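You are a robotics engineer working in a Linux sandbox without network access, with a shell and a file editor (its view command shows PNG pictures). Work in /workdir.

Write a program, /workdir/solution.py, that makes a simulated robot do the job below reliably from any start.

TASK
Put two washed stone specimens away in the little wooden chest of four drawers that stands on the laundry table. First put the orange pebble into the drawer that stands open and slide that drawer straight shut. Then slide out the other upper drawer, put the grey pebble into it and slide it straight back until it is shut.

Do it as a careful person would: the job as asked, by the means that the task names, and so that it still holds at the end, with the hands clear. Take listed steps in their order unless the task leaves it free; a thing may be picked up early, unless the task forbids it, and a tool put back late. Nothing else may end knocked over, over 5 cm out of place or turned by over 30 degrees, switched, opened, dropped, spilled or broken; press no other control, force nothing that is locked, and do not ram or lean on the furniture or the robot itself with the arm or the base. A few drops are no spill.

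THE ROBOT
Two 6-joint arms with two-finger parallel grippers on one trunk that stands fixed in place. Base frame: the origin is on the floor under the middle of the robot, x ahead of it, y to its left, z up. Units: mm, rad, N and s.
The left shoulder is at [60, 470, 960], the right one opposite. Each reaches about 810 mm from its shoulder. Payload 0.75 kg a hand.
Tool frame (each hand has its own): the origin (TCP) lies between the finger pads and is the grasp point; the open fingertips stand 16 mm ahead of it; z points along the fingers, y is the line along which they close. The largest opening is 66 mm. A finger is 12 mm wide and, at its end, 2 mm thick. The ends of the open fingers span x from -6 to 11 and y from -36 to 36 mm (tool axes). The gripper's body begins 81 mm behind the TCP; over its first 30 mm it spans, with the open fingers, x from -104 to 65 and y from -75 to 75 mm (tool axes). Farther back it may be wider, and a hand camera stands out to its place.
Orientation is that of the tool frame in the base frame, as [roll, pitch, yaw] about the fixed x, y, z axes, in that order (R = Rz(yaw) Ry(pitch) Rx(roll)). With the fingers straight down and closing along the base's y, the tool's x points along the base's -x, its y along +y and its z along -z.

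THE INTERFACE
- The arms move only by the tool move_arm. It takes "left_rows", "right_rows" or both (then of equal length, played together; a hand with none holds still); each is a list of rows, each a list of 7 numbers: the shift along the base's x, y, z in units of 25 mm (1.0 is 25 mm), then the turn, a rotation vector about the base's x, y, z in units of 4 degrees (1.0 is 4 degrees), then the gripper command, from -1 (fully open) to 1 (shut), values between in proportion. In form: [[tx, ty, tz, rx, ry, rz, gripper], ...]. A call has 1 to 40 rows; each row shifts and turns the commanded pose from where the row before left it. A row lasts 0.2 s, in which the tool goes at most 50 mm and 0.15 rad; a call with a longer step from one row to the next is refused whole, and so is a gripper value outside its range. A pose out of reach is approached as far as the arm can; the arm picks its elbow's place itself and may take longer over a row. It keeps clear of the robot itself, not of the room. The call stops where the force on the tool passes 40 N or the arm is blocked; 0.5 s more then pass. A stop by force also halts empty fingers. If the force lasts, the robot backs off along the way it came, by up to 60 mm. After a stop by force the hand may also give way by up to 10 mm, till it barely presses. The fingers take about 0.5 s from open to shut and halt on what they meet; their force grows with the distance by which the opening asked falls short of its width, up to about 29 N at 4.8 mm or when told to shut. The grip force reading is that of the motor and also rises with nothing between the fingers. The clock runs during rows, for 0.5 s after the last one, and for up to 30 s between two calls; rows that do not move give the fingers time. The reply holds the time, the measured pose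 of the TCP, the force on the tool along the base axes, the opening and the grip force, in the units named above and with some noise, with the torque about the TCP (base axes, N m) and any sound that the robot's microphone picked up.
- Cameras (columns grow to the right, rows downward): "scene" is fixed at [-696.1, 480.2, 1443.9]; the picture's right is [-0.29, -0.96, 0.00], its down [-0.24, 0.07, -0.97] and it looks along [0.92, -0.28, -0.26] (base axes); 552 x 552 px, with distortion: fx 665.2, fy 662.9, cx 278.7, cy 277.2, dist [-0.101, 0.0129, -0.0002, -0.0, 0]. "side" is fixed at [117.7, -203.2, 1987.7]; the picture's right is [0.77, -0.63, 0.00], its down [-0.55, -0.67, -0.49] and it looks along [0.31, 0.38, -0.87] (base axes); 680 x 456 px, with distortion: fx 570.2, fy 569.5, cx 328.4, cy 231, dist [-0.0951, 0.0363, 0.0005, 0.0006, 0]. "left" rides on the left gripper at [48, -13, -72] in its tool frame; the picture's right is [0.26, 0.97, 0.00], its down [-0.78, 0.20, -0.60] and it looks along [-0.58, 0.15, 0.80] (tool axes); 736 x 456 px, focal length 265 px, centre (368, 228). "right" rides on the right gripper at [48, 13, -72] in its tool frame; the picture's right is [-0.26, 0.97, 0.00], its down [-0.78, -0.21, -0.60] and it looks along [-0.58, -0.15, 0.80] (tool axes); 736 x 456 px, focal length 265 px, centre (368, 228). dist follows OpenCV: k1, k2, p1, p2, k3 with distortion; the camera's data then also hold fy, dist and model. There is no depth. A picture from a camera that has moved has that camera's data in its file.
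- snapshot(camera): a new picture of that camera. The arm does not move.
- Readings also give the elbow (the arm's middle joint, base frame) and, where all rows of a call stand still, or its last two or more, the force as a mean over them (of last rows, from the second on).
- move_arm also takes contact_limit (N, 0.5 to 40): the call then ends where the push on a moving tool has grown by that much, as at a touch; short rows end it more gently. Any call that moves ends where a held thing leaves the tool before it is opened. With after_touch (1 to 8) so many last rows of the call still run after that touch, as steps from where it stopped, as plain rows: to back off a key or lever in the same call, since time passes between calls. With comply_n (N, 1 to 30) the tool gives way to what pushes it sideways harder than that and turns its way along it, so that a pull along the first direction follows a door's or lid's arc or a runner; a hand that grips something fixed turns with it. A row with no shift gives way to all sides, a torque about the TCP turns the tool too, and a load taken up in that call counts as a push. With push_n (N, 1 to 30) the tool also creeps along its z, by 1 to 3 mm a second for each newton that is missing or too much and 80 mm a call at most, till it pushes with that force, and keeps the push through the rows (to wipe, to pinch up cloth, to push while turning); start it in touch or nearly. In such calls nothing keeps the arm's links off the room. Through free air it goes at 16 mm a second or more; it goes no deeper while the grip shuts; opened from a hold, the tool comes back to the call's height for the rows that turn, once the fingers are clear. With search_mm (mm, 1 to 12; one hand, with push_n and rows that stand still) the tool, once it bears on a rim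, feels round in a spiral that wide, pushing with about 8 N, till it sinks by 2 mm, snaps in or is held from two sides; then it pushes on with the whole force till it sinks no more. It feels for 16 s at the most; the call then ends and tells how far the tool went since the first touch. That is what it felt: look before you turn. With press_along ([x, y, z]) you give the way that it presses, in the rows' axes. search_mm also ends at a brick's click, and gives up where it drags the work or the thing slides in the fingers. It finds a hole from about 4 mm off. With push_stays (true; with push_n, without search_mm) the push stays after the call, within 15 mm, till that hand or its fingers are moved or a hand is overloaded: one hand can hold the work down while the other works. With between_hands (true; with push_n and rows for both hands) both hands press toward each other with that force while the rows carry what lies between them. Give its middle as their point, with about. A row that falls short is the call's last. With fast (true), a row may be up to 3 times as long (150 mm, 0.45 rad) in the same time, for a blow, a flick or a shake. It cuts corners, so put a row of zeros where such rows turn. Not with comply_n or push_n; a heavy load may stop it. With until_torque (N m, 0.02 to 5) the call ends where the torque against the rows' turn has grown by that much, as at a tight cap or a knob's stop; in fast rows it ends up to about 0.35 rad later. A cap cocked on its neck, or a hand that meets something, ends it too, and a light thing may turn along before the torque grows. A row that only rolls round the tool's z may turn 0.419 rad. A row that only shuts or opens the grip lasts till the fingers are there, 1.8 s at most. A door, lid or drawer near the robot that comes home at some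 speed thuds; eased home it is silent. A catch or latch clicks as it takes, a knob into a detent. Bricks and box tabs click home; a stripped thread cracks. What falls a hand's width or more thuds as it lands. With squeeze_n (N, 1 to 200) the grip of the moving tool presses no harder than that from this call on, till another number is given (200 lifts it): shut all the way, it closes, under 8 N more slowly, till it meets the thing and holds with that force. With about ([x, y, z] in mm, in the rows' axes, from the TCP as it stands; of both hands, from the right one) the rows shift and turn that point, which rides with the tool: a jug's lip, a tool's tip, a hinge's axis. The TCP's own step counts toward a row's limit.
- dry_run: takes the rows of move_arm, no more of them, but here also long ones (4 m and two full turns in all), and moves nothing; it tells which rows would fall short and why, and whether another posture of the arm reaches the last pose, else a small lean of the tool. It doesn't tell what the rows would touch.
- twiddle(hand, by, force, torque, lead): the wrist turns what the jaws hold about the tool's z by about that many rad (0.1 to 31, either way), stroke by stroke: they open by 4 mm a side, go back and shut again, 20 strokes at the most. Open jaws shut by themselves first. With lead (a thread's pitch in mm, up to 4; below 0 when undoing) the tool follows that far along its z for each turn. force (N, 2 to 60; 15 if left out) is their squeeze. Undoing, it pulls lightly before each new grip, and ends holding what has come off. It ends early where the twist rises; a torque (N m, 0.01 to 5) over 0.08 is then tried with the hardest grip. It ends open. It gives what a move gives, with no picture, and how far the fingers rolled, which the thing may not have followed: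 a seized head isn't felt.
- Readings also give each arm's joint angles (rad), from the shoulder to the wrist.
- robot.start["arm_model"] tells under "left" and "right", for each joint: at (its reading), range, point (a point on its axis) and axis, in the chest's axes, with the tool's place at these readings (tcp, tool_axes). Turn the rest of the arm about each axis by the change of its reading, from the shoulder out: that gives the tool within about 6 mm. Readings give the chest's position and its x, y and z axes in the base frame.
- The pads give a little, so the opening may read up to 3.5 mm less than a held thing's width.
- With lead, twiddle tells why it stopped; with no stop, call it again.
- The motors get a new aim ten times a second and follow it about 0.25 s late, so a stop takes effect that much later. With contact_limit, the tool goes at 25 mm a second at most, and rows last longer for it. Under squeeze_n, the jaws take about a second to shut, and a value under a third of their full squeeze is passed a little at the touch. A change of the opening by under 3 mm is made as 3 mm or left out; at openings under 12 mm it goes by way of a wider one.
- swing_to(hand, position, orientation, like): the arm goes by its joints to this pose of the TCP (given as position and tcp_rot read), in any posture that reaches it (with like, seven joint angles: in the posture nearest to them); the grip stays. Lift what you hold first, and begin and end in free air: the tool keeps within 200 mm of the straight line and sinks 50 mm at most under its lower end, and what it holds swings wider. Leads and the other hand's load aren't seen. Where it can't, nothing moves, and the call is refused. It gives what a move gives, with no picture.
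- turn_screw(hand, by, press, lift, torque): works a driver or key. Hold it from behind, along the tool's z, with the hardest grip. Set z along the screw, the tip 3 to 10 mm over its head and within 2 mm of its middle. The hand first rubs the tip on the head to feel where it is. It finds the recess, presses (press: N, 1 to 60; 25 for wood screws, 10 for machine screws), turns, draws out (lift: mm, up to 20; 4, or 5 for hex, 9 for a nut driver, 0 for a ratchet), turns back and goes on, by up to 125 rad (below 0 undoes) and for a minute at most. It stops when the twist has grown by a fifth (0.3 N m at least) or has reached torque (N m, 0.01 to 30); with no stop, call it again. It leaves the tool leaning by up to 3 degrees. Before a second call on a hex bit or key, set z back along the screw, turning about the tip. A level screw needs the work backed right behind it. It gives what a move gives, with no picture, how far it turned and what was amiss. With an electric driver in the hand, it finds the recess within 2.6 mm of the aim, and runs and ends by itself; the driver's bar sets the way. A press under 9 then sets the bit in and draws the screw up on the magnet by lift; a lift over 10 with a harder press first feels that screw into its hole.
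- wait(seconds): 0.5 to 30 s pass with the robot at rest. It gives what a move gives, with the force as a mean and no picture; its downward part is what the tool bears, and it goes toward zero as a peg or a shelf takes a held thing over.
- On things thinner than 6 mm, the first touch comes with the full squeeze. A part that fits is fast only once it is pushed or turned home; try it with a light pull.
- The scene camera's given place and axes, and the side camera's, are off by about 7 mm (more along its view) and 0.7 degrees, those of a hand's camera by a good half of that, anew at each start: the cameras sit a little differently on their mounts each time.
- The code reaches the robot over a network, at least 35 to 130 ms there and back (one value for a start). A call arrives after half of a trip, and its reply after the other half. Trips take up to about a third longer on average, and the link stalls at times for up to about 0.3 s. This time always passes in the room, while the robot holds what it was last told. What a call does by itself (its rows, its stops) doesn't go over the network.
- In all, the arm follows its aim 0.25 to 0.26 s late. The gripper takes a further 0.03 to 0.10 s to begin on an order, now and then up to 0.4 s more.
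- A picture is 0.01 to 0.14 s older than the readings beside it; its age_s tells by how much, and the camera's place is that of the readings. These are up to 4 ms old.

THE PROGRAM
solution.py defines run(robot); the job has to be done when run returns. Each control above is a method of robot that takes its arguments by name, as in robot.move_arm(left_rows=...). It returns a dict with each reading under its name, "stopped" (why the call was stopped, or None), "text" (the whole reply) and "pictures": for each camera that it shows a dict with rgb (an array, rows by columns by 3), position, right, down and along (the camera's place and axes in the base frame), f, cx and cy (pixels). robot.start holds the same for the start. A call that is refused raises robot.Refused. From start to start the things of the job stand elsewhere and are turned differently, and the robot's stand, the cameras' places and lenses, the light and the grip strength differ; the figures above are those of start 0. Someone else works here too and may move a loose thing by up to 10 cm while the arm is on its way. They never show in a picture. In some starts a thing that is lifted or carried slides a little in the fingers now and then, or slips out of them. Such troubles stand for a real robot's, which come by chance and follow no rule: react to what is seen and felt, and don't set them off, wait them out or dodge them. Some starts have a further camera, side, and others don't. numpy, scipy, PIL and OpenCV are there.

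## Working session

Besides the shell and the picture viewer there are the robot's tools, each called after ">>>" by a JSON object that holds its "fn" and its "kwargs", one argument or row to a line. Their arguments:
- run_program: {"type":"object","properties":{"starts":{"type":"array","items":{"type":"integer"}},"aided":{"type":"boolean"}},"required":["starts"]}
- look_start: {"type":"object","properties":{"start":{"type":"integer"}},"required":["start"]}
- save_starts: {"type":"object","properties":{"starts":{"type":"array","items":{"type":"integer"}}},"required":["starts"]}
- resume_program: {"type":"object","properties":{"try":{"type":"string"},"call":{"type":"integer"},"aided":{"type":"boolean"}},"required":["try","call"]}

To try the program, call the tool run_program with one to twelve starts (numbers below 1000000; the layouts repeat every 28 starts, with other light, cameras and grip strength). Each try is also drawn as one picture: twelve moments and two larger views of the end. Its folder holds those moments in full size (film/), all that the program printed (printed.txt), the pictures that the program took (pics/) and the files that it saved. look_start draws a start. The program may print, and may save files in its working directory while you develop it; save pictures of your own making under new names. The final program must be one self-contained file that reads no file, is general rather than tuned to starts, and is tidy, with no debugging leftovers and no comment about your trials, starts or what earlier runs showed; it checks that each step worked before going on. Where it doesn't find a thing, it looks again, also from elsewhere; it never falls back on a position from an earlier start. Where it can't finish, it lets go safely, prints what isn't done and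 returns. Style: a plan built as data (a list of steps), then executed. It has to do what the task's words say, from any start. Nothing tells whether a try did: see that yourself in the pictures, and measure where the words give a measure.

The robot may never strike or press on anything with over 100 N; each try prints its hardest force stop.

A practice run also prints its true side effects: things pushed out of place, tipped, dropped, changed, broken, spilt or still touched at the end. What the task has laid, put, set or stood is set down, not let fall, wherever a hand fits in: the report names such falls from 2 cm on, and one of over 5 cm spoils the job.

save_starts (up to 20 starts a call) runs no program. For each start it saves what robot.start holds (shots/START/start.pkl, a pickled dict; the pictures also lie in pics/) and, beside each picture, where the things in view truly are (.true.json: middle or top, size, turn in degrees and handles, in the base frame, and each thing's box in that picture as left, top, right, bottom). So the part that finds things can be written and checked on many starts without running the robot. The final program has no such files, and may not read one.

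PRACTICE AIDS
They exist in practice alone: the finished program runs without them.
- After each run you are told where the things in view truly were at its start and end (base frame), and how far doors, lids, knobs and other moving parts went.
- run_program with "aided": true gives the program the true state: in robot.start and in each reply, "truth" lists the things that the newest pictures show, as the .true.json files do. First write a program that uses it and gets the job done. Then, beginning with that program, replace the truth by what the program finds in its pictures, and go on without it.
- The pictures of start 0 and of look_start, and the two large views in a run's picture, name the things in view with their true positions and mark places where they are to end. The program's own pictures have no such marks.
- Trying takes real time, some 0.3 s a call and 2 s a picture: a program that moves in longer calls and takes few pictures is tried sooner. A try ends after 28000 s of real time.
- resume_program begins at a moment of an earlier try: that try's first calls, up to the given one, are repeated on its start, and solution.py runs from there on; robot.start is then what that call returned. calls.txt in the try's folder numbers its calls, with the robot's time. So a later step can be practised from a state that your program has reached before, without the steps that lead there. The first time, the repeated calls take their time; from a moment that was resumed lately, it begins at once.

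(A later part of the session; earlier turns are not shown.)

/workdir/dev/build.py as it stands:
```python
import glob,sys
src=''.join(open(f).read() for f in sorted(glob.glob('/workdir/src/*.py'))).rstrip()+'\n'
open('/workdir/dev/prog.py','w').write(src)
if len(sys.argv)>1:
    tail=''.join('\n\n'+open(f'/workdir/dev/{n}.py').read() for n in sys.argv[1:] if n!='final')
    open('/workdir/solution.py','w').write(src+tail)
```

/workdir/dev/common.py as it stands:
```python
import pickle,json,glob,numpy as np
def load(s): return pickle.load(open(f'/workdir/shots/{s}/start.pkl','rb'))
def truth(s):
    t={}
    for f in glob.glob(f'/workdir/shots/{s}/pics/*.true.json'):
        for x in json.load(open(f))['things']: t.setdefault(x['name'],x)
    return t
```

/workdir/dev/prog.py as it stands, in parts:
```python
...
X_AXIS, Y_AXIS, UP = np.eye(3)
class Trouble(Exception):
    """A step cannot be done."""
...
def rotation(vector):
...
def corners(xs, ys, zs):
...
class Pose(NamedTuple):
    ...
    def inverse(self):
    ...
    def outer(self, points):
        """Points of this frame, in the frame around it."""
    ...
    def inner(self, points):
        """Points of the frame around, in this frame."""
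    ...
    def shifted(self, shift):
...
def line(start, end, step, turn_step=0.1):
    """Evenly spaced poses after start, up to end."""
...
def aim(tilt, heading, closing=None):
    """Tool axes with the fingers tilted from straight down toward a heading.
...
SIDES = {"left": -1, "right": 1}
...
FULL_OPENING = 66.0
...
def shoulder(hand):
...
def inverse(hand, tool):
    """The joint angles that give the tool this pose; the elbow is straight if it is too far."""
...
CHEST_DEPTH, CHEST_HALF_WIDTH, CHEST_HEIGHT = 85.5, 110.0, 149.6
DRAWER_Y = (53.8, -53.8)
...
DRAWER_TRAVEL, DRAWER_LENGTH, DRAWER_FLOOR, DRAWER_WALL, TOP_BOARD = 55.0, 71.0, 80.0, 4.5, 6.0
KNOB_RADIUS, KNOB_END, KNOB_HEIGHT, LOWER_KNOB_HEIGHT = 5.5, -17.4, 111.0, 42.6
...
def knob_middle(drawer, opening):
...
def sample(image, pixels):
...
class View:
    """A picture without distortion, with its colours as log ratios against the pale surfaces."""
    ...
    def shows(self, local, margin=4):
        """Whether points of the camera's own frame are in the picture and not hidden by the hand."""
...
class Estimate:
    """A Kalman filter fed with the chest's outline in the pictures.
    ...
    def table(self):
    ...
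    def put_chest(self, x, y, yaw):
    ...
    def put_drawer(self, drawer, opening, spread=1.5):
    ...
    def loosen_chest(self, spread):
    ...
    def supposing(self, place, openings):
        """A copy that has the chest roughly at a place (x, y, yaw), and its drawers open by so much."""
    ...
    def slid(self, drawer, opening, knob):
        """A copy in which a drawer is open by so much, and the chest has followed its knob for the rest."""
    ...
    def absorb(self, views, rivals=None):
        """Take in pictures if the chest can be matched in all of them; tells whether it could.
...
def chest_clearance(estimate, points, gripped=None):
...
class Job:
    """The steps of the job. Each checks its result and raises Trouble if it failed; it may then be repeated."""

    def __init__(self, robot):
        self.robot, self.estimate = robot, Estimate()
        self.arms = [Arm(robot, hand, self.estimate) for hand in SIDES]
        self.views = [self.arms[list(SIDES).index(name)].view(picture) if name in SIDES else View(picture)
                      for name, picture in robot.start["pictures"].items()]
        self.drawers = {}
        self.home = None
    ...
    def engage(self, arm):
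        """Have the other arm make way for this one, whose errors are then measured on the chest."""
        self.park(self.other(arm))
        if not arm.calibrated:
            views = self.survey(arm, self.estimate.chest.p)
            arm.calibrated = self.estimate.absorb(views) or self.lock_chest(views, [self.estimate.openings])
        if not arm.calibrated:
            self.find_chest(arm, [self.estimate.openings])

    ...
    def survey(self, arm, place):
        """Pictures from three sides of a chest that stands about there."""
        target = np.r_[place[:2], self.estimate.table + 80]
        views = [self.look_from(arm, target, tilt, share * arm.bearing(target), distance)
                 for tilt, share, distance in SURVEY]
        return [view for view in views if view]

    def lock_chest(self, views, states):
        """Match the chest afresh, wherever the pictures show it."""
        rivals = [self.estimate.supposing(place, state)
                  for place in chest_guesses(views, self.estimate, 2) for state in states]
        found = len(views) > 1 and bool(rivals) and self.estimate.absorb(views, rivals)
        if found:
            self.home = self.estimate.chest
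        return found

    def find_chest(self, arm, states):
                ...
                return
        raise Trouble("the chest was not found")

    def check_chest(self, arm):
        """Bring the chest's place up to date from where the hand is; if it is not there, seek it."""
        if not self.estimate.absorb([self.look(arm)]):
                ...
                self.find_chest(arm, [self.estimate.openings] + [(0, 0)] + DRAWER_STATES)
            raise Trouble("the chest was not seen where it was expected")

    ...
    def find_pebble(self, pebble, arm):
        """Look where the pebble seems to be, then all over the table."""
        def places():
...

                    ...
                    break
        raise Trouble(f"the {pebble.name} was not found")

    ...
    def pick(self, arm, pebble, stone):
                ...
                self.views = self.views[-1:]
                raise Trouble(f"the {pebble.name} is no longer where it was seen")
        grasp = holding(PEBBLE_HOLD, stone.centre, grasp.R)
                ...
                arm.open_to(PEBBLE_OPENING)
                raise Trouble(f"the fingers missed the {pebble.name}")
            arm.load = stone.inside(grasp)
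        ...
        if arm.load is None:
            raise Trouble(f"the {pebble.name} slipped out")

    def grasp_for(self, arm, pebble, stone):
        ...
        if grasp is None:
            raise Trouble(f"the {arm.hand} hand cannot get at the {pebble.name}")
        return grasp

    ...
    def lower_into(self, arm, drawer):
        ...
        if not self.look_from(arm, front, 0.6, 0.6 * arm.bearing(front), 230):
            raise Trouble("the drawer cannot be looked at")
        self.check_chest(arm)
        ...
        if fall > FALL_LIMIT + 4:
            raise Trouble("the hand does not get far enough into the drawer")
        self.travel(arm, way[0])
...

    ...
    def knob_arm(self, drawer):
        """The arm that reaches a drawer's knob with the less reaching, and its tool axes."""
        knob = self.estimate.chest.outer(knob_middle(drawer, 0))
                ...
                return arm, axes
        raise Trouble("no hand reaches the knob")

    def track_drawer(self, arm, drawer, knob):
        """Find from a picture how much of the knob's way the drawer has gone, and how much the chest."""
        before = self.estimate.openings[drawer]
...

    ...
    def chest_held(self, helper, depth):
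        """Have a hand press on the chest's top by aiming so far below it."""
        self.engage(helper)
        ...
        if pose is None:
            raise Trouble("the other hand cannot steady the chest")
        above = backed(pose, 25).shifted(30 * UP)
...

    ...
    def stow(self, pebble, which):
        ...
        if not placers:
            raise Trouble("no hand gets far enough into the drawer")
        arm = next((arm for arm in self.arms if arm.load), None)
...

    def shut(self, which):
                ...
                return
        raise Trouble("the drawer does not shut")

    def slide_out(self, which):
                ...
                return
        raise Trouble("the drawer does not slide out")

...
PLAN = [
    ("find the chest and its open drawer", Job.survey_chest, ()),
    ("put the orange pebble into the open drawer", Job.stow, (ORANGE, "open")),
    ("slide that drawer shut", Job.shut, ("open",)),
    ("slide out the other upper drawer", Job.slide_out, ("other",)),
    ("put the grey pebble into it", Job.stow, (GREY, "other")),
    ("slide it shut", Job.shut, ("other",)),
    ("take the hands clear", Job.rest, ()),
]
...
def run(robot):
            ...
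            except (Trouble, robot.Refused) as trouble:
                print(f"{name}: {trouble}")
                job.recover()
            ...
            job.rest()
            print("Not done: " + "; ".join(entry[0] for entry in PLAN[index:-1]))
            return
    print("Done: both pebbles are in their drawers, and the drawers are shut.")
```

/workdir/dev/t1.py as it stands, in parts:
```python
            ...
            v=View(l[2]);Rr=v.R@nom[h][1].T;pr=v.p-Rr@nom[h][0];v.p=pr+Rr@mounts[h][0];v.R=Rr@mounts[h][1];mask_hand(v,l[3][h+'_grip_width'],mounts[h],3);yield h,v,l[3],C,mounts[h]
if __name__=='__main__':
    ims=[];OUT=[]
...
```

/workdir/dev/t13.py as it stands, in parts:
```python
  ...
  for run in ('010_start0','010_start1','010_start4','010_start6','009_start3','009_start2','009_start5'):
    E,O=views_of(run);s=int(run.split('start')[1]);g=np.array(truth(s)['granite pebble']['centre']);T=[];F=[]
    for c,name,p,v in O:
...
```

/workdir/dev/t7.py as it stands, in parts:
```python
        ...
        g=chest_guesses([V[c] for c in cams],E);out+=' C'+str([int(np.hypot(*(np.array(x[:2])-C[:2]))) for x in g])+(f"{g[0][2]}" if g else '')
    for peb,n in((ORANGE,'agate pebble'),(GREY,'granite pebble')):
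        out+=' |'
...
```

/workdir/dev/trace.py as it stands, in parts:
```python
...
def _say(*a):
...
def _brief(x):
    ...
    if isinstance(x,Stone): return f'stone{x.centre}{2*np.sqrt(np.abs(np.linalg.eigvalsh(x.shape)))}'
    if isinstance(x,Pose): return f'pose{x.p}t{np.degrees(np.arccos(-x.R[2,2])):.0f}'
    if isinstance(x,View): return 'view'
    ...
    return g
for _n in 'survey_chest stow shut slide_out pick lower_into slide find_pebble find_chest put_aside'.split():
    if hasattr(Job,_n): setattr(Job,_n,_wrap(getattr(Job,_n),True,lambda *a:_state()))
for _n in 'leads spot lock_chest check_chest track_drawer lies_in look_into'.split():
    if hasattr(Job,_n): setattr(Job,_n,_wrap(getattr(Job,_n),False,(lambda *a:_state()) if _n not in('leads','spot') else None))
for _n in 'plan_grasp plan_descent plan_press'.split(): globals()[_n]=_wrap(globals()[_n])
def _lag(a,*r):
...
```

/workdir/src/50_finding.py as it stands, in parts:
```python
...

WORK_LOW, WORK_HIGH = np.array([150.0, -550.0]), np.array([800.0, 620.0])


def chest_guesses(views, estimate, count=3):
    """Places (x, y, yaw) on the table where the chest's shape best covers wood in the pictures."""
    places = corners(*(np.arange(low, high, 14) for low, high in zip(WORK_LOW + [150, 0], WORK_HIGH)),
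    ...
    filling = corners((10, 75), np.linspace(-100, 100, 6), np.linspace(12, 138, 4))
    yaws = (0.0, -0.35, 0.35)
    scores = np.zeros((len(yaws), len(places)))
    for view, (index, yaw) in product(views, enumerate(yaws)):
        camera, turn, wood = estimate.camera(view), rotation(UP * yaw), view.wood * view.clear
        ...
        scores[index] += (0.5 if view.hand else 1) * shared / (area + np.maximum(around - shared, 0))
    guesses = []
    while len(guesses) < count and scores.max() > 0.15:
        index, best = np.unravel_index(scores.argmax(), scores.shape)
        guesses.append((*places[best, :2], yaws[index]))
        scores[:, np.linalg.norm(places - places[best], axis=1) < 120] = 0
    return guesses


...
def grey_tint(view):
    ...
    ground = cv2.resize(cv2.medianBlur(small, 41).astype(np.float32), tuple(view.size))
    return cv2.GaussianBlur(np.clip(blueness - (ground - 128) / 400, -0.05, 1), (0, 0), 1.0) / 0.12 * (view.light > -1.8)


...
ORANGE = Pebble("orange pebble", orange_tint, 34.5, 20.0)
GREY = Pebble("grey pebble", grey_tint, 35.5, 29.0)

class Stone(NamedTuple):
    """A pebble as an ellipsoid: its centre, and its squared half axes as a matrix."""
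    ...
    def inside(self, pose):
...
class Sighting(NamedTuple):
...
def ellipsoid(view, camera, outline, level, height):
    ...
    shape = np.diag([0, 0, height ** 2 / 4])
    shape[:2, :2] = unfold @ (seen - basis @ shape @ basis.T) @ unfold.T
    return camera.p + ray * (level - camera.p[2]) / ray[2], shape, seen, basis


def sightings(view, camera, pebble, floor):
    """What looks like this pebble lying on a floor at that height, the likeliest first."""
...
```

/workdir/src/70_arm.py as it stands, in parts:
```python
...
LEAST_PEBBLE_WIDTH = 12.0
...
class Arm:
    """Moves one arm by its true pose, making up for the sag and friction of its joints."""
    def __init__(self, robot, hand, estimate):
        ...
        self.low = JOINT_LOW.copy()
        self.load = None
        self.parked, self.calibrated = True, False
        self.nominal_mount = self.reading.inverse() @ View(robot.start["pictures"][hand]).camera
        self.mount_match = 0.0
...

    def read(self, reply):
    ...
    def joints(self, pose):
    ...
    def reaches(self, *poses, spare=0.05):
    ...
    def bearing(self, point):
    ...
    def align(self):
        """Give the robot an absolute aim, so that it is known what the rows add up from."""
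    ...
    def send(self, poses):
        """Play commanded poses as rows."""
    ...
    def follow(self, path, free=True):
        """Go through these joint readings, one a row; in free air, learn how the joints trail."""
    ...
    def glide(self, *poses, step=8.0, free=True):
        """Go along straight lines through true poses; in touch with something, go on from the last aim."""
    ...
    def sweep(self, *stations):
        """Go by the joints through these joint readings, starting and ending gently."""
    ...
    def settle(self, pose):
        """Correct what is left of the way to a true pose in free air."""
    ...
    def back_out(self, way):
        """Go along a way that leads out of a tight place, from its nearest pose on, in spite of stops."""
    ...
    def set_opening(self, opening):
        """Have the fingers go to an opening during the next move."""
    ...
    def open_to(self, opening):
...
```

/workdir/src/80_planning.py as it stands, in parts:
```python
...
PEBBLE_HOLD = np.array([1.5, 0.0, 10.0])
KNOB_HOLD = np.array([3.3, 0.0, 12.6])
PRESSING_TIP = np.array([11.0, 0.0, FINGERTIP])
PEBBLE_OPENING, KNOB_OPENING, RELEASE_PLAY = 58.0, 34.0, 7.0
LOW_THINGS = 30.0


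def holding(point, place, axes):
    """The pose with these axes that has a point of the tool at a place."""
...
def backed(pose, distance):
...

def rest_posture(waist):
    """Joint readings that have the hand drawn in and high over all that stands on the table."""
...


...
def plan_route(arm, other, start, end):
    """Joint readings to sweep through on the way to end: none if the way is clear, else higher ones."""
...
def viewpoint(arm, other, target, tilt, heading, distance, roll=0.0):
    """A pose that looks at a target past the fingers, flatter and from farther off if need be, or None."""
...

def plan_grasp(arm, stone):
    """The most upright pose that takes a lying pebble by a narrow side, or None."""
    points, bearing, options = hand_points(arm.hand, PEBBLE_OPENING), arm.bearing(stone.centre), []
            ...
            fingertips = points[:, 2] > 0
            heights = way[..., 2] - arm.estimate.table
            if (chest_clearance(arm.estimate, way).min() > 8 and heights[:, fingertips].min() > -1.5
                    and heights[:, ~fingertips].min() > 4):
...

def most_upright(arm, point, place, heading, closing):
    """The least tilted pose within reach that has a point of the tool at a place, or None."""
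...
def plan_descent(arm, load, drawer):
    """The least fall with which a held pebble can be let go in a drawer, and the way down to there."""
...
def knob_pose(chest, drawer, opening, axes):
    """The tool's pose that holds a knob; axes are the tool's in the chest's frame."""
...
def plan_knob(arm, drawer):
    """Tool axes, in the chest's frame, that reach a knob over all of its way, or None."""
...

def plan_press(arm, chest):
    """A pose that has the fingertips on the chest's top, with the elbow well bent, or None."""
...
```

View /workdir/dev/out.png

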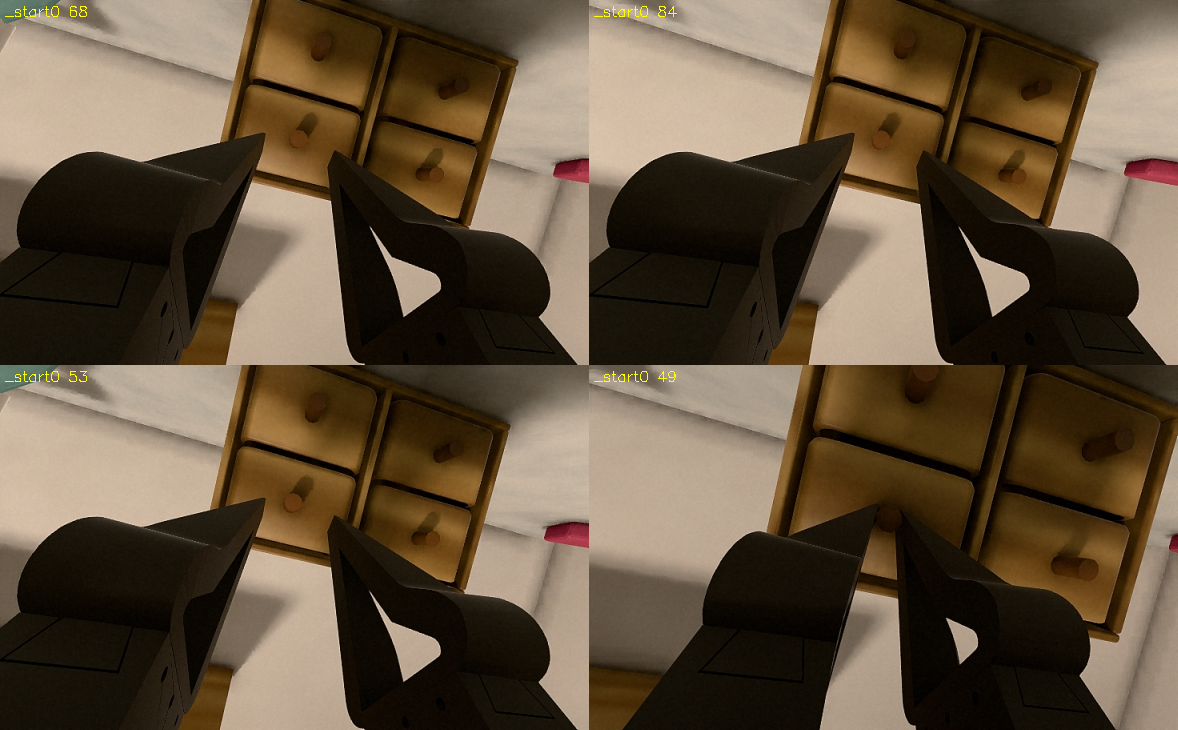

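```bash
cd /workdir && cp -r src dev/src_010 && python3 - <<'E'
import re
def sub(f,a,b,n=1):
    s=open(f).read();assert s.count(a)>=1,(f,a);open(f,'w').write(s.replace(a,b) if n==0 else s.replace(a,b,n))
f='src/50_finding.py'
sub(f,'''WORK_LOW, WORK_HIGH = np.array([150.0, -550.0]), np.array([800.0, 620.0])
''','''WORK_LOW, WORK_HIGH = np.array([150.0, -380.0]), np.array([740.0, 500.0])
CHEST_YAWS = (0.0, -0.35, 0.35)
''')
sub(f,'''"""Places (x, y, yaw) on the table where''','''"""Places (x, y) on the table where''')
sub(f,'''    yaws = (0.0, -0.35, 0.35)
    scores = np.zeros((len(yaws), len(places)))
    for view, (index, yaw) in product(views, enumerate(yaws)):''','''    scores = np.zeros((len(CHEST_YAWS), len(places)))
    for view, (index, yaw) in product(views, enumerate(CHEST_YAWS)):''')
sub(f,'''    guesses = []
    while len(guesses) < count and scores.max() > 0.15:
        index, best = np.unravel_index(scores.argmax(), scores.shape)
        guesses.append((*places[best, :2], yaws[index]))
        scores[:, np.linalg.norm(places - places[best], axis=1) < 120] = 0
''','''    guesses, scores = [], scores.max(0)
    while len(guesses) < count and scores.max() > 0.15:
        best = places[scores.argmax()]
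        guesses.append(best[:2])
        scores[np.linalg.norm(places - best, axis=1) < 120] = 0
''')
sub(f,'grey_tint, 35.5, 29.0','grey_tint, 32.5, 28.0')
sub(f,'''    return cv2.GaussianBlur(np.clip(blueness - (ground - 128) / 400, -0.05, 1), (0, 0), 1.0) / 0.12 * (view.light > -1.8)
''','''    excess = np.clip(blueness - (ground - 128) / 400, -0.05, 1)
    return cv2.GaussianBlur(excess, (0, 0), 1.0) / 0.12 * (view.light > -1.8)
''')
sub(f,'''    shape[:2, :2] = unfold @ (seen - basis @ shape @ basis.T) @ unfold.T
''','''    squares, axes = np.linalg.eigh(unfold @ (seen - basis @ shape @ basis.T) @ unfold.T)
    shape[:2, :2] = axes * np.clip(squares, 12 ** 2, 22 ** 2) @ axes.T
''')
s=open(f).read().rstrip()+'''


def clutter(view, camera, place, radius):
    """How uneven the table looks round a place; endlessly so if the picture does not show it."""
    across = np.linspace(-radius, radius, 21)
    local = camera.inner(place + corners(across, across, [0])).reshape(21, 21, 3)
    if view.shows(local).mean() < 0.95:
        return np.inf
    pixels = view.pixels(local)
    return sum(weight * np.abs(cv2.Laplacian(sample(image, pixels), -1)).mean()
               for weight, image in ((1, view.light), (2, view.redness), (2, view.yellowness)))


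'''
open(f,'w').write(s)

f='src/70_arm.py'
sub(f,'''        self.load = None
        self.parked''','''        self.load = self.taken_at = None
        self.parked''')

f='src/80_planning.py'
sub(f,'''def plan_grasp(arm, stone):
    """The most upright pose that takes a lying pebble by a narrow side, or None."""''','''def plan_grasp(arm, stone, scene):
    """The most upright pose that takes a lying pebble by a narrow side, clear of a scene's chest, or None."""''')
sub(f,'''            heights = way[..., 2] - arm.estimate.table
            if (chest_clearance(arm.estimate, way).min() > 8''','''            heights = way[..., 2] - scene.table
            if (chest_clearance(scene, way).min() > 8''')
s=open(f).read();i=s.index('def plan_press')
s=s[:i]+'''def plan_press(arm, drawer):
    """A pose with a bent elbow that has the fingertips on the chest's top, away from a drawer, or None."""
    options = []
    for x, y, tilt in product((35, 25, 15), (55, 70, 85, 95), np.radians(range(30, 76, 5))):
        spot = arm.estimate.chest.outer([x, -y * SIDES[arm.hand], CHEST_HEIGHT])
        pose = holding(PRESSING_TIP, spot, aim(tilt, arm.bearing(spot)))
        if DRAWER_Y[drawer] * SIDES[arm.hand] > 0 and arm.reaches(pose, pose.shifted(20 * UP)):
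            stretch = max(0, 1.0 - arm.joints(pose)[2])
            options.append((3 * stretch + tilt + (y - x) / 80, pose))
    return min(options, key=lambda option: option[0])[1] if options else None


'''
open(f,'w').write(s)
E
cat > src/90_job.py <<'E'
# -------------------------------------------------------------------------------------- the job

SURVEY = ((0.6, 0.9, 320), (0.85, 0.5, 250), (0.45, 0.7, 260))
CHEST_SEARCH = [(600, y) for y in (100, -150, 350)]
PEBBLE_SEARCH = [(x, y) for y in (100, -100, 300, -280) for x in (330, 520)]
ONE_DRAWER_OPEN = [(0, DRAWER_TRAVEL), (DRAWER_TRAVEL, 0), (0, 35), (35, 0)]
SCOUTING_LIMIT = 400.0
DRAWER_TOLERANCE, OVERTRAVEL, PLAINLY_OPEN = 1.8, 3.0, 14.0
FALL_LIMIT, DRAG_LIMIT = 42.0, 40.0


class Job:
    """The steps of the job. Each checks its result and raises Trouble if it failed; it may then be repeated."""

    def __init__(self, robot):
        self.robot, self.estimate = robot, Estimate()
        self.arms = [Arm(robot, hand, self.estimate) for hand in SIDES]
        self.scout = self.arms[0]
        self.hints = {ORANGE: [], GREY: []}
        self.lifted, self.drawers, self.home = set(), {}, None
        for arm in self.arms:
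            self.note(arm.view(robot.start["pictures"][arm.hand]))

    # Moving about

    def other(self, arm):
        return self.arms[1 - self.arms.index(arm)]

    def travel(self, arm, pose):
        end, lead_in = arm.joints(pose), []
        if arm.parked:
            lead_in = [rest_posture(max(arm.q[0], 0)), rest_posture(max(end[0], REST_WAIST))]
            arm.parked = False
        arm.sweep(*lead_in, *plan_route(arm, self.other(arm), (lead_in or [arm.q])[-1], end))
        if np.abs(arm.q - end).max() > 0.05:
            arm.align()
            arm.sweep(*plan_route(arm, self.other(arm), arm.q, end))

    def park(self, arm):
        if not arm.parked:
            if arm.load is None:
                arm.set_opening(FULL_OPENING)
            drawn_in = rest_posture(max(arm.q[0], REST_WAIST))
            arm.sweep(*plan_route(arm, self.other(arm), arm.q, drawn_in), rest_posture(REST_WAIST))
            arm.parked = True

    def engage(self, arm):
        """Have the other arm make way for this one, whose errors are then measured on the chest."""
        self.park(self.other(arm))
        if not arm.calibrated:
            views = self.survey(arm, self.estimate.chest.p)
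            arm.calibrated = self.estimate.absorb(views) or self.lock_chest(views, [self.estimate.openings])
        if not arm.calibrated:
            self.find_chest(arm, [self.estimate.openings])

    # Looking

    def note(self, view):
        for pebble, hints in self.hints.items():
            hints += sightings(view, self.estimate.camera(view), pebble, self.estimate.table)[:3]
        return view

    def look(self, arm):
        return self.note(arm.view())

    def look_from(self, arm, target, tilt, heading, distance, roll=0.0):
        pose = viewpoint(arm, self.other(arm), target, tilt, heading, distance, roll)
        if pose is None:
            return None
        self.travel(arm, pose)
        return self.look(arm)

    def look_down_on(self, arm, place, distance, roll=0.0):
        return self.look_from(arm, place, 0.15, arm.bearing(place), distance, roll)

    def fixed_views(self):
        return [self.note(View(self.robot.snapshot(camera=name)["pictures"][name]))
                for name in self.robot.start["pictures"] if name not in SIDES]

    def survey(self, arm, place):
        """Pictures from three sides of a chest that stands about there."""
        target = np.r_[place[:2], self.estimate.table + 80]
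        views = [self.look_from(arm, target, tilt, share * arm.bearing(target), distance)
                 for tilt, share, distance in SURVEY]
        return [view for view in views if view]

    def lock_chest(self, views, states):
        """Match the chest afresh, wherever the pictures show it."""
        rivals = [self.estimate.supposing((*place, yaw), state)
                  for place, yaw, state in product(chest_guesses(views, self.estimate, 2), CHEST_YAWS, states)]
        return len(views) > 1 and bool(rivals) and self.estimate.absorb(views, rivals)

    def find_chest(self, arm, states):
        for place in chest_guesses(self.fixed_views(), self.estimate) + CHEST_SEARCH:
            self.estimate.put_chest(*place, 0)
            if self.lock_chest(self.survey(arm, place), states):
                arm.calibrated = True
                return
        raise Trouble("the chest was not found")

    def check_chest(self, arm):
        """Bring the chest's place up to date from where the hand is; if it is not there, seek it."""
        if not self.estimate.absorb([self.look(arm)]):
            self.estimate.loosen_chest(6)
            if not self.estimate.absorb(self.survey(arm, self.estimate.chest.p)):
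                self.find_chest(arm, [self.estimate.openings, (0, 0)] + ONE_DRAWER_OPEN)
            raise Trouble("the chest was not seen where it was expected")

    def forget(self, pebble, place):
        self.hints[pebble] = [hint for hint in self.hints[pebble]
                              if np.linalg.norm(hint.stone.centre - place) > 50]

    def leads(self, pebble, count):
        """Places where the pictures so far suggest that a pebble lies, the likeliest first."""
        for _ in range(count):
            hints = [hint for hint in self.hints[pebble] if hint.score > 0.2]
            if hints:
                yield max(hints, key=lambda hint: hint.score).stone.centre

    def places_to_search(self, pebble):
        yield from self.leads(pebble, 2)
        self.fixed_views()
        yield from self.leads(pebble, 3)
        for x, y in PEBBLE_SEARCH:
            yield np.array([x, y, self.estimate.table])
            yield from self.leads(pebble, 1)

    def spot(self, view, pebble, least_score):
        """The pebble on the table, if a hand's picture shows all of it from near by."""
        camera = self.estimate.camera(view)
        return next((sighting for sighting in sightings(view, camera, pebble, self.estimate.table)
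                     if sighting.score > least_score and sighting.whole
                     and np.linalg.norm(sighting.stone.centre - camera.p) < 380), None)

    def find_pebble(self, pebble):
        """Look where the pebble seems to be, then all over the table."""
        self.engage(self.scout)
        self.scout.set_opening(FULL_OPENING)
        for place in self.places_to_search(pebble):
            self.forget(pebble, place)
            view = self.look_down_on(self.scout, np.minimum(place, [np.inf, SCOUTING_LIMIT, np.inf]), 210)
            sighting = view and self.spot(view, pebble, 0.32)
            if sighting:
                return sighting
            self.forget(pebble, place)
        raise Trouble(f"the {pebble.name} was not found")

    def lies_in(self, arm, pebble, drawer):
        arm.set_opening(FULL_OPENING)
        floor = self.estimate.chest.outer([-22, DRAWER_Y[drawer], DRAWER_FLOOR + 15])
        for roll in (0, 2.4 * SIDES[arm.hand]):
            view = self.look_down_on(arm, floor, 170, roll)
            if view:
                self.estimate.absorb([view])
        return True

    # Handling the pebbles

    def grasp_for(self, arm, pebble, stone):
        grasp = plan_grasp(arm, stone, self.estimate)
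        if grasp is None:
            raise Trouble(f"the {arm.hand} hand cannot get at the {pebble.name}")
        return grasp

    def close_in(self, arm, pebble, sighting):
        """Bring the hand over a pebble, looking at it anew on the way; gives the pebble and the grasp."""
        arm.set_opening(PEBBLE_OPENING)
        for distance in (80, 45):
            grasp = self.grasp_for(arm, pebble, sighting.stone)
            self.travel(arm, backed(grasp, distance))
            self.forget(pebble, sighting.stone.centre)
            nearer = self.spot(self.look(arm), pebble, 0.1)
            if nearer is None or np.linalg.norm(nearer.stone.centre - sighting.stone.centre) > 20:
                raise Trouble(f"the {pebble.name} is no longer where it was seen")
            if nearer.score > min(0.35, 0.7 * sighting.score):
                sighting = nearer
        return sighting.stone, holding(PEBBLE_HOLD, sighting.stone.centre, grasp.R)

    def pick(self, pebble, sighting, takers):
        """Take a pebble up, with one of these arms if they get at it; gives the arm that holds it."""
        arm = next((arm for arm in takers + self.arms if plan_grasp(arm, sighting.stone, self.estimate)), takers[0])
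        self.engage(arm)
        stone, grasp = self.close_in(arm, pebble, sighting)
        self.hints[pebble] = [sighting]
        self.lifted.add(pebble)
        try:
            arm.glide(backed(grasp, 25), backed(grasp, 3), step=6)
            arm.settle(grasp)
            arm.open_to(0)
            if arm.opening < LEAST_PEBBLE_WIDTH:
                arm.open_to(PEBBLE_OPENING)
                raise Trouble(f"the fingers missed the {pebble.name}")
            arm.load, arm.taken_at = stone.inside(grasp), grasp
        finally:
            arm.back_out(way_up(grasp))
        if arm.load is None:
            raise Trouble(f"the {pebble.name} slipped out")
        return arm

    def let_go(self, arm, play):
        arm.load = None
        arm.open_to(arm.opening + play)

    def set_down(self, arm, pose):
        self.travel(arm, way_up(pose)[-1])
        try:
            arm.glide(*way_up(pose)[-2::-1], step=5)
            self.let_go(arm, 20)
        finally:
            arm.back_out(way_up(pose))

    def move_aside(self, arm, pebble, takers):
        """Lay a held pebble on a bare part of the table, well off the chest, where these arms get at it."""
        middle = np.array([360, 50, self.estimate.table])
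        view = self.look_down_on(arm, middle, 300)
        if view is None:
            raise Trouble("the table cannot be looked at")
        places = middle + corners(range(-90, 91, 30), range(-180, 181, 30), [0])
        roughness = [clutter(view, self.estimate.camera(view), place, 45) for place in places]
        for place in places[np.argsort(roughness)[:np.isfinite(roughness).sum() // 2]]:
            pose = plan_laying(arm, place)
            if pose and any(plan_grasp(taker, arm.load.inside(pose.inverse()), self.estimate) for taker in takers):
                self.hints[pebble] = [Sighting(arm.load.inside(pose.inverse()), 1.0, True)]
                return self.set_down(arm, pose)
        raise Trouble(f"there is no bare place for the {pebble.name}")

    def lower_into(self, arm, drawer):
        front = self.estimate.chest.outer([-30, DRAWER_Y[drawer] / 2, 100])
        self.travel_to_view(arm, front)
        self.check_chest(arm)
        self.travel(arm, self.way_into(arm, drawer)[0])
        self.check_chest(arm)
        way = self.way_into(arm, drawer)
        arm.settle(way[0])
        try:
            arm.follow([arm.joints(pose) for pose in way[1::2] + way[-1:]], free=False)
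            if arm.pose.p[2] - way[-1].p[2] > 12:
                raise Trouble("the hand is held up on its way into the drawer")
            self.let_go(arm, RELEASE_PLAY)
        finally:
            arm.back_out(way[::-2] + way[:1])

    def travel_to_view(self, arm, target):
        pose = viewpoint(arm, self.other(arm), target, 0.6, 0.6 * arm.bearing(target), 230)
        if pose is None:
            raise Trouble("the drawer cannot be looked at")
        self.travel(arm, pose)

    def way_into(self, arm, drawer):
        fall, way = plan_descent(arm, arm.load, drawer)
        if fall > FALL_LIMIT + 4:
            raise Trouble("the hand does not get far enough into the drawer")
        return way

    # Handling the drawers

    def knob_arm(self, drawer):
        """The arm that reaches a drawer's knob with the less reaching, and its tool axes."""
        knob = self.estimate.chest.outer(knob_middle(drawer, 0))
        for arm in sorted(self.arms, key=lambda arm: np.linalg.norm(knob - shoulder(arm.hand))):
            if plan_knob(arm, drawer) is not None:
                self.engage(arm)
                axes = plan_knob(arm, drawer)
                if axes is not None:
                    return arm, axes
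        raise Trouble("no hand reaches the knob")

    def track_drawer(self, arm, drawer, knob):
        """Find from a picture how much of the knob's way the drawer has gone, and how much the chest."""
        def felt():
            return np.clip(knob_middle(drawer, 0)[0] - self.estimate.chest.inner(knob)[0], 0, DRAWER_TRAVEL)

        before = self.estimate.openings[drawer]
        openings = np.linspace(before, felt(), int(abs(felt() - before) / 7) + 2)
        seen = self.estimate.absorb([self.look(arm)], [self.estimate.slid(drawer, o, knob) for o in openings])
        if seen and max(self.estimate.openings[drawer], felt()) < PLAINLY_OPEN:
            self.estimate.put_drawer(drawer, felt(), 0.5)
        return seen

    @contextmanager
    def knob_held(self, arm, axes, drawer):
        def at_knob(distance):
            return knob_pose(self.estimate.chest, drawer, self.estimate.openings[drawer] + distance, axes)

        arm.set_opening(KNOB_OPENING)
        self.travel(arm, at_knob(50).shifted(10 * UP))
        self.check_chest(arm)
        arm.glide(at_knob(25))
        self.check_chest(arm)
        try:
            arm.glide(at_knob(0), step=5)
            arm.settle(at_knob(0))
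            arm.open_to(0)
            yield
        finally:
            arm.glide(arm.pose, free=False)
            knob, outward = arm.pose.outer(KNOB_HOLD), -self.estimate.chest.R[:, 0]
            held = KNOB_RADIUS < arm.opening < 3 * KNOB_RADIUS
            arm.open_to(KNOB_OPENING)
            arm.back_out([arm.pose, arm.pose.shifted(25 * outward), arm.pose.shifted(50 * outward + 15 * UP)])
            if held:
                self.track_drawer(arm, drawer, knob)
            else:
                self.estimate.absorb([self.look(arm)])

    def slide(self, arm, axes, drawer, goal, lean, drag=10.0):
        """Move a drawer by its knob to an opening, bearing down on it, till the chest is dragged so far."""
        beside = DRAWER_Y[drawer] * Y_AXIS
        with self.knob_held(arm, axes, drawer):
            chest, aimed = self.estimate.chest, self.estimate.openings[drawer]
            for _ in range(7):
                if not KNOB_RADIUS < arm.opening < 3 * KNOB_RADIUS:
                    raise Trouble("the fingers do not hold the knob")
                left = goal - self.estimate.openings[drawer]
                dragged = np.linalg.norm(self.estimate.chest.outer(beside) - chest.outer(beside))
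                if abs(left) < DRAWER_TOLERANCE or dragged > drag:
                    break
                left += np.sign(left) * OVERTRAVEL
                stride = left / np.ceil(abs(left) / 22)
                arm.glide(*(knob_pose(chest, drawer, aimed + part, axes).shifted(-lean * UP)
                            for part in (np.clip(stride, -4, 4), stride)), step=4, free=False)
                aimed += stride
                if not self.track_drawer(arm, drawer, arm.pose.outer(KNOB_HOLD)):
                    raise Trouble("the chest was lost from sight")
        return abs(goal - self.estimate.openings[drawer]) < DRAWER_TOLERANCE

    @contextmanager
    def chest_held(self, helper, drawer, depth):
        """Have a hand press on the chest's top by aiming so far below it."""
        self.engage(helper)
        pose = plan_press(helper, drawer)
        if pose is None:
            raise Trouble("the other hand cannot steady the chest")
        above = backed(pose, 25).shifted(30 * UP)
        helper.set_opening(30)
        self.travel(helper, above)
        try:
            helper.glide(pose.shifted(14 * UP), pose.shifted(3 * UP), step=5)
            helper.send(line(helper.command, helper.command.shifted(-depth * UP), 4))
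            yield
        finally:
            helper.back_out([pose, pose.shifted(15 * UP), above])

    # The steps

    def survey_chest(self):
        self.find_chest(self.scout, ONE_DRAWER_OPEN)
        first = int(np.argmax(self.estimate.openings))
        self.drawers, self.home = {"open": first, "other": 1 - first}, self.estimate.chest

    def stow(self, pebble, which):
        drawer = self.drawers[which]
        typical = Stone(PEBBLE_HOLD, np.diag([pebble.width, pebble.width, pebble.height]) ** 2 / 4)
        falls = {arm: plan_descent(arm, typical, drawer)[0] for arm in self.arms}
        placers = sorted((arm for arm in self.arms if falls[arm] < FALL_LIMIT), key=falls.get)
        if not placers:
            raise Trouble("no hand gets far enough into the drawer")
        arm = self.pick(pebble, self.find_pebble(pebble), placers)
        if arm not in placers:
            self.move_aside(arm, pebble, placers)
            arm = self.pick(pebble, self.find_pebble(pebble), placers)
        self.lower_into(arm, drawer)
        if not self.lies_in(arm, pebble, drawer):
            raise Trouble(f"the {pebble.name} is not seen in the drawer")

    def make_room(self, pebble, which):
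        """Move a pebble aside if no hand would get at it with that drawer out."""
        drawer, sighting = self.drawers[which], self.find_pebble(pebble)
        knob = self.estimate.chest.outer(knob_middle(drawer, DRAWER_TRAVEL + DRAG_LIMIT / 2))
        opened = self.estimate.slid(drawer, DRAWER_TRAVEL, knob)
        if not any(plan_grasp(arm, sighting.stone, opened) for arm in self.arms):
            arm = self.pick(pebble, sighting, self.arms)
            self.move_aside(arm, pebble, [arm])

    def shut(self, which):
        drawer = self.drawers[which]
        for lean in (18, 26, 34):
            if self.slide(*self.knob_arm(drawer), drawer, 0, lean):
                return
        raise Trouble("the drawer does not shut")

    def slide_out(self, which):
        drawer = self.drawers[which]
        for depth in (40, 50, 60):
            arm, axes = self.knob_arm(drawer)
            if plan_press(self.other(arm), drawer):
                with self.chest_held(self.other(arm), drawer, depth):
                    out = self.slide(arm, axes, drawer, DRAWER_TRAVEL, 8)
            elif np.linalg.norm(self.estimate.chest.p - self.home.p) < DRAG_LIMIT:
                out = self.slide(arm, axes, drawer, DRAWER_TRAVEL, depth / 2)
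            else:
                break
            if out:
                return
        raise Trouble("the drawer does not slide out")

    def rest(self):
        for arm in self.arms:
            self.park(arm)

    def recover(self):
        """After a failed step: take hold of the arms again, and lay a held pebble back where it lay."""
        for arm in self.arms:
            if not arm.parked:
                arm.align()
            if arm.load:
                self.set_down(arm, arm.taken_at)


PLAN = [
    ("find the chest and its open drawer", Job.survey_chest, ()),
    ("put the orange pebble into the open drawer", Job.stow, (ORANGE, "open")),
    ("slide that drawer shut", Job.shut, ("open",)),
    ("see that the grey pebble is out of the other drawer's way", Job.make_room, (GREY, "other")),
    ("slide out the other upper drawer", Job.slide_out, ("other",)),
    ("put the grey pebble into it", Job.stow, (GREY, "other")),
    ("slide it shut", Job.shut, ("other",)),
    ("take the hands clear", Job.rest, ()),
]
ATTEMPTS = 5


def run(robot):
    job = Job(robot)
    for index, (name, step, arguments) in enumerate(PLAN):
        for _ in range(ATTEMPTS):
            try:
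                step(job, *arguments)
                break
            except (Trouble, robot.Refused) as trouble:
                print(f"{name}: {trouble}")
            with suppress(Trouble, robot.Refused):
                job.recover()
        else:
            with suppress(Trouble, robot.Refused):
                job.rest()
            print("Not done: " + "; ".join(entry[0] for entry in PLAN[index:-1]))
            return
    print("Done: both pebbles are in their drawers, and the drawers are shut.")
E
python3 - <<'E'
def sub(f,a,b):
    s=open(f).read();assert s.count(a)==1,(f,a);open(f,'w').write(s.replace(a,b))
f='/workdir/src/80_planning.py'
sub(f,'LOW_THINGS = 30.0\n','LOW_THINGS = 30.0\nREST_WAIST = 0.35\n')
sub(f,'''def rest_posture(waist):''','''def way_up(grasp):
    return [grasp, backed(grasp, 10).shifted(8 * UP), backed(grasp, 60).shifted(12 * UP)]


def rest_posture(waist):''')
sub(f,'''def most_upright(''','''def plan_laying(arm, place):
    """The pose that lays a held pebble on a place of the table as it lay before, or None."""
    taken = arm.taken_at
    turn = rotation(UP * (arm.bearing(place) - arm.bearing(taken.p)))
    pose = Pose(np.r_[place[:2], taken.p[2]], turn @ taken.R)
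    well_off = arm.estimate.chest.inner(place)[0] < -DRAWER_TRAVEL - 130
    return pose if well_off and arm.reaches(*way_up(pose)) else None


def most_upright(''')
E
cd dev && python3 build.py && cat > lay.py <<'E'
from dv import *
def layout(s):
    t=truth(s);sp=t['spray bottle']['centre'] if 'spray bottle' in t else [x for k,x in t.items() if k.startswith('spray')][-1]['centre']
    ch=np.array([sp[0]+263-42.5,min(x['centre'][1] for k,x in t.items() if k.startswith('spray'))+560])
    def stone(k):
        x=t[k];R=rotation(UP*np.radians(x['yaw']));return Stone(np.array(x['centre']),R@np.diag(np.array(x['size'])/2)**2@R.T)
    return ch,stone('agate pebble'),stone('granite pebble')
def world(s):
    class R: start=load(s)
    E=Estimate();arms={h:Arm(R,h,E) for h in SIDES};ch,a,g=layout(s);E.put_chest(*ch,0);return E,arms,a,g
tilt=lambda P:np.degrees(np.arccos(-P.R[2,2]))
def f(s):
    E,arms,a,g=world(s);out=f'{s:2d} {E.chest.p[:2].round()}'
    for st,dr in((a,1),(g,0)):
        E.put_drawer(dr,55);E.put_drawer(1-dr,0);out+=f' | {st.centre[:2]}'
        for h,A in list(arms.items())[:1+dr]:
            P=plan_grasp(A,st,E);L=st.inside(P) if P else Stone(PEBBLE_HOLD,np.diag([18.5,16,10])**2)
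            out+=f' {h[0]}:'+(f'g{tilt(P):2.0f}' if P else 'g--')+f' f{plan_descent(A,L,dr)[0]:2.0f}'
    out+=' drag'+''.join('+' if plan_grasp(arms['left'],g,E.slid(0,55,E.chest.outer(knob_middle(0,55+d)))) else '-' for d in(20,40))
    P=plan_press(arms['right'],0)
    return out+(f' press {tilt(P):.0f} q{arms["right"].joints(P)[2]:.2f} {E.chest.inner(P.outer(PRESSING_TIP))[:2]}' if P else ' none')
if __name__=='__main__':
  from multiprocessing import Pool
  with Pool(2) as p:
    for l in p.map(f,range(28)): print(l)
E
time python3 lay.py
```

```text
 0 [570. 120.] | [370. 155.] l:g 0 f25 r:g35 f50 | [395. 313.] l:g 0 f13 drag++ press 70 q1.00 [ 15. -85.]
 1 [570.  70.] | [369.  18.] l:g 0 f33 r:g10 f38 | [358. 186.] l:g 0 f17 drag++ press 70 q0.99 [ 35. -55.]
 2 [570. 120.] | [428.  90.] l:g10 f26 r:g30 f48 | [282. 307.] l:g 0 f13 drag++ press 70 q1.00 [ 15. -85.]
 3 [570. 120.] | [387.   4.] l:g 5 f28 r:g10 f45 | [362. 232.] l:g 0 f13 drag++ press 70 q1.00 [ 15. -85.]
 4 [570. 170.] | [304. -62.] l:g10 f19 r:g 0 finf | [336. 302.] l:g 0 f11 drag++ press 75 q0.70 [ 35. -95.]
 5 [570.  70.] | [ 271. -139.] l:g20 f36 r:g 0 f37 | [325. 302.] l:g 0 f17 drag++ press 70 q0.99 [ 35. -55.]
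 6 [570. 170.] | [276.  73.] l:g 0 f18 r:g10 finf | [439. 293.] l:g 0 f13 drag++ press 75 q0.70 [ 35. -95.]
 7 [570. 120.] | [510. -97.] l:g50 f28 r:g10 f45 | [401. 330.] l:g 0 f13 drag++ press 70 q1.00 [ 15. -85.]
 8 [570.  70.] | [441. -20.] l:g25 f36 r:g10 f39 | [356.  67.] l:g 0 f17 drag++ press 70 q0.99 [ 35. -55.]
 9 [620. 120.] | [395.  56.] l:g 0 f31 r:g15 finf | [436. 220.] l:g 0 f19 drag++ press 75 q0.76 [ 25. -95.]
10 [570. 120.] | [366. -41.] l:g10 f28 r:g 0 f44 | [423. 448.] l:g 0 f13 drag++ press 70 q1.00 [ 15. -85.]
11 [570.  70.] | [326.  27.] l:g 0 f33 r:g 5 f40 | [531. 367.] l:g 0 f17 drag++ press 70 q0.99 [ 35. -55.]
12 [570. 120.] | [448.  46.] l:g35 f28 r:g30 f49 | [421. 336.] l:g 0 f13 drag++ press 70 q1.00 [ 15. -85.]
13 [620. 220.] | [ 361. -184.] l:g45 f20 r:g 0 finf | [541. 250.] l:g40 f14 drag+- none
14 [570.  70.] | [ 289. -184.] l:g35 f37 r:g 0 f37 | [443. 167.] l:g 0 f17 drag++ press 70 q0.99 [ 35. -55.]
15 [570.  70.] | [ 475. -195.] l:g-- f33 r:g 0 f37 | [336. -23.] l:g 5 f17 drag++ press 70 q0.99 [ 35. -55.]
16 [570. 170.] | [270. -66.] l:g15 f19 r:g 0 finf | [342. 200.] l:g 0 f11 drag++ press 75 q0.70 [ 35. -95.]
17 [570.  70.] | [403. -55.] l:g20 f36 r:g 0 f37 | [315. 186.] l:g 0 f17 drag++ press 70 q0.99 [ 35. -55.]
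18 [570. 170.] | [457. -50.] l:g25 f20 r:g15 finf | [484. 213.] l:g40 f10 drag++ press 75 q0.70 [ 35. -95.]
19 [620. 120.] | [ 463. -144.] l:g50 f37 r:g 0 finf | [431. 149.] l:g 0 f18 drag++ press 75 q0.76 [ 25. -95.]
20 [570.  70.] | [ 327. -164.] l:g45 f36 r:g 0 f37 | [488. 226.] l:g 5 f16 drag++ press 70 q0.99 [ 35. -55.]
21 [620.  20.] | [365.   9.] l:g 5 f45 r:g 5 f37 | [450. 123.] l:g 0 f30 drag++ press 70 q1.00 [ 25. -55.]
22 [570. 120.] | [397.  -7.] l:g10 f28 r:g10 f45 | [454. 157.] l:g 5 f13 drag++ press 70 q1.00 [ 15. -85.]
23 [570.  70.] | [340. -31.] l:g15 f35 r:g 0 f37 | [313. 263.] l:g 0 f17 drag++ press 70 q0.99 [ 35. -55.]
24 [570. 170.] | [506. 114.] l:g45 f18 r:g-- finf | [316. 309.] l:g 0 f11 drag++ press 75 q0.70 [ 35. -95.]
25 [570.  70.] | [416.  35.] l:g 5 f32 r:g20 f39 | [498. 339.] l:g 0 f17 drag++ press 70 q0.99 [ 35. -55.]
26 [570.  70.] | [368. -41.] l:g25 f36 r:g 0 f37 | [369. 173.] l:g 0 f17 drag++ press 70 q0.99 [ 35. -55.]
27 [570.  70.] | [272. -86.] l:g15 f35 r:g 0 f37 | [272. 237.] l:g 0 f17 drag++ press 70 q0.99 [ 35. -55.]
real	0m21.514s
user	0m39.767s
sys	0m0.424s
```

```bash
cd /workdir && wc -l src/*.py && grep -n "REST_WAIST =\|def way_up\|def plan_laying\|def clutter\|WORK_LOW, " src/*.py && sed -i 's/np.array(\[740.0, 500.0\])/np.array([740.0, 580.0])/' src/50_finding.py && python3 - <<'E'
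f='/workdir/dev/trace.py';s=open(f).read()
s=s.replace("'survey_chest stow shut slide_out pick lower_into slide find_pebble find_chest put_aside'","'survey_chest stow shut slide_out pick lower_into slide find_pebble find_chest move_aside set_down make_room recover'")
s=s.replace("'leads spot lock_chest","'spot lock_chest")
s=s.replace("for _n in 'plan_grasp plan_descent plan_press'","for _n in 'plan_grasp plan_press'")
s=s.replace("    if isinstance(x,Pose):","    if isinstance(x,Sighting): return _brief(x.stone)+f's{x.score:.2f}'\n    if isinstance(x,Pose):")
s+='''
_pd=plan_descent
def plan_descent(a,l,d):
    r=_pd(a,l,d)
    if a.load: _say('- descent',a.hand,'fall %.0f'%r[0])
    return r
_note=Job.note
def _note2(j,v): _job[0]=j;return _note(j,v)
Job.note=_note2
'''
open(f,'w').write(s)
open('/workdir/dev/empty.py','w').write('''_st=Job.stow;_seen=set()
def _stow(j,p,w):
    if w not in _seen:
        _seen.add(w);j.engage(j.scout);_say('EMPTY look');j.lies_in(j.scout,p,j.drawers[w])
    return _st(j,p,w)
PLAN=[(n,_stow if f is _st else f,a) for n,f,a in PLAN]
''')
f='/workdir/dev/log.py';s=open(f).read()
E
python3 dev/build.py trace empty log && python3 -c "import ast;ast.parse(open('/workdir/solution.py').read())" && python3 -c "
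import sys;sys.path.insert(0,'/workdir/dev');import prog" && sed -n '/def __init__(self, robot):/,/# Moving/p' src/90_job.py
```

```text
   88 src/10_geometry.py
  107 src/20_model.py
  217 src/30_pictures.py
  158 src/40_estimate.py
  150 src/50_finding.py
   59 src/60_room.py
  161 src/70_arm.py
  175 src/80_planning.py
  439 src/90_job.py
 1554 total
src/50_finding.py:3:WORK_LOW, WORK_HIGH = np.array([150.0, -380.0]), np.array([740.0, 500.0])
src/50_finding.py:140:def clutter(view, camera, place, radius):
src/80_planning.py:8:REST_WAIST = 0.35
src/80_planning.py:20:def way_up(grasp):
src/80_planning.py:94:def plan_laying(arm, place):
    def __init__(self, robot):
        self.robot, self.estimate = robot, Estimate()
        self.arms = [Arm(robot, hand, self.estimate) for hand in SIDES]
        self.scout = self.arms[0]
        self.hints = {ORANGE: [], GREY: []}
        self.lifted, self.drawers, self.home = set(), {}, None
        for arm in self.arms:
            self.note(arm.view(robot.start["pictures"][arm.hand]))

    # Moving about
```

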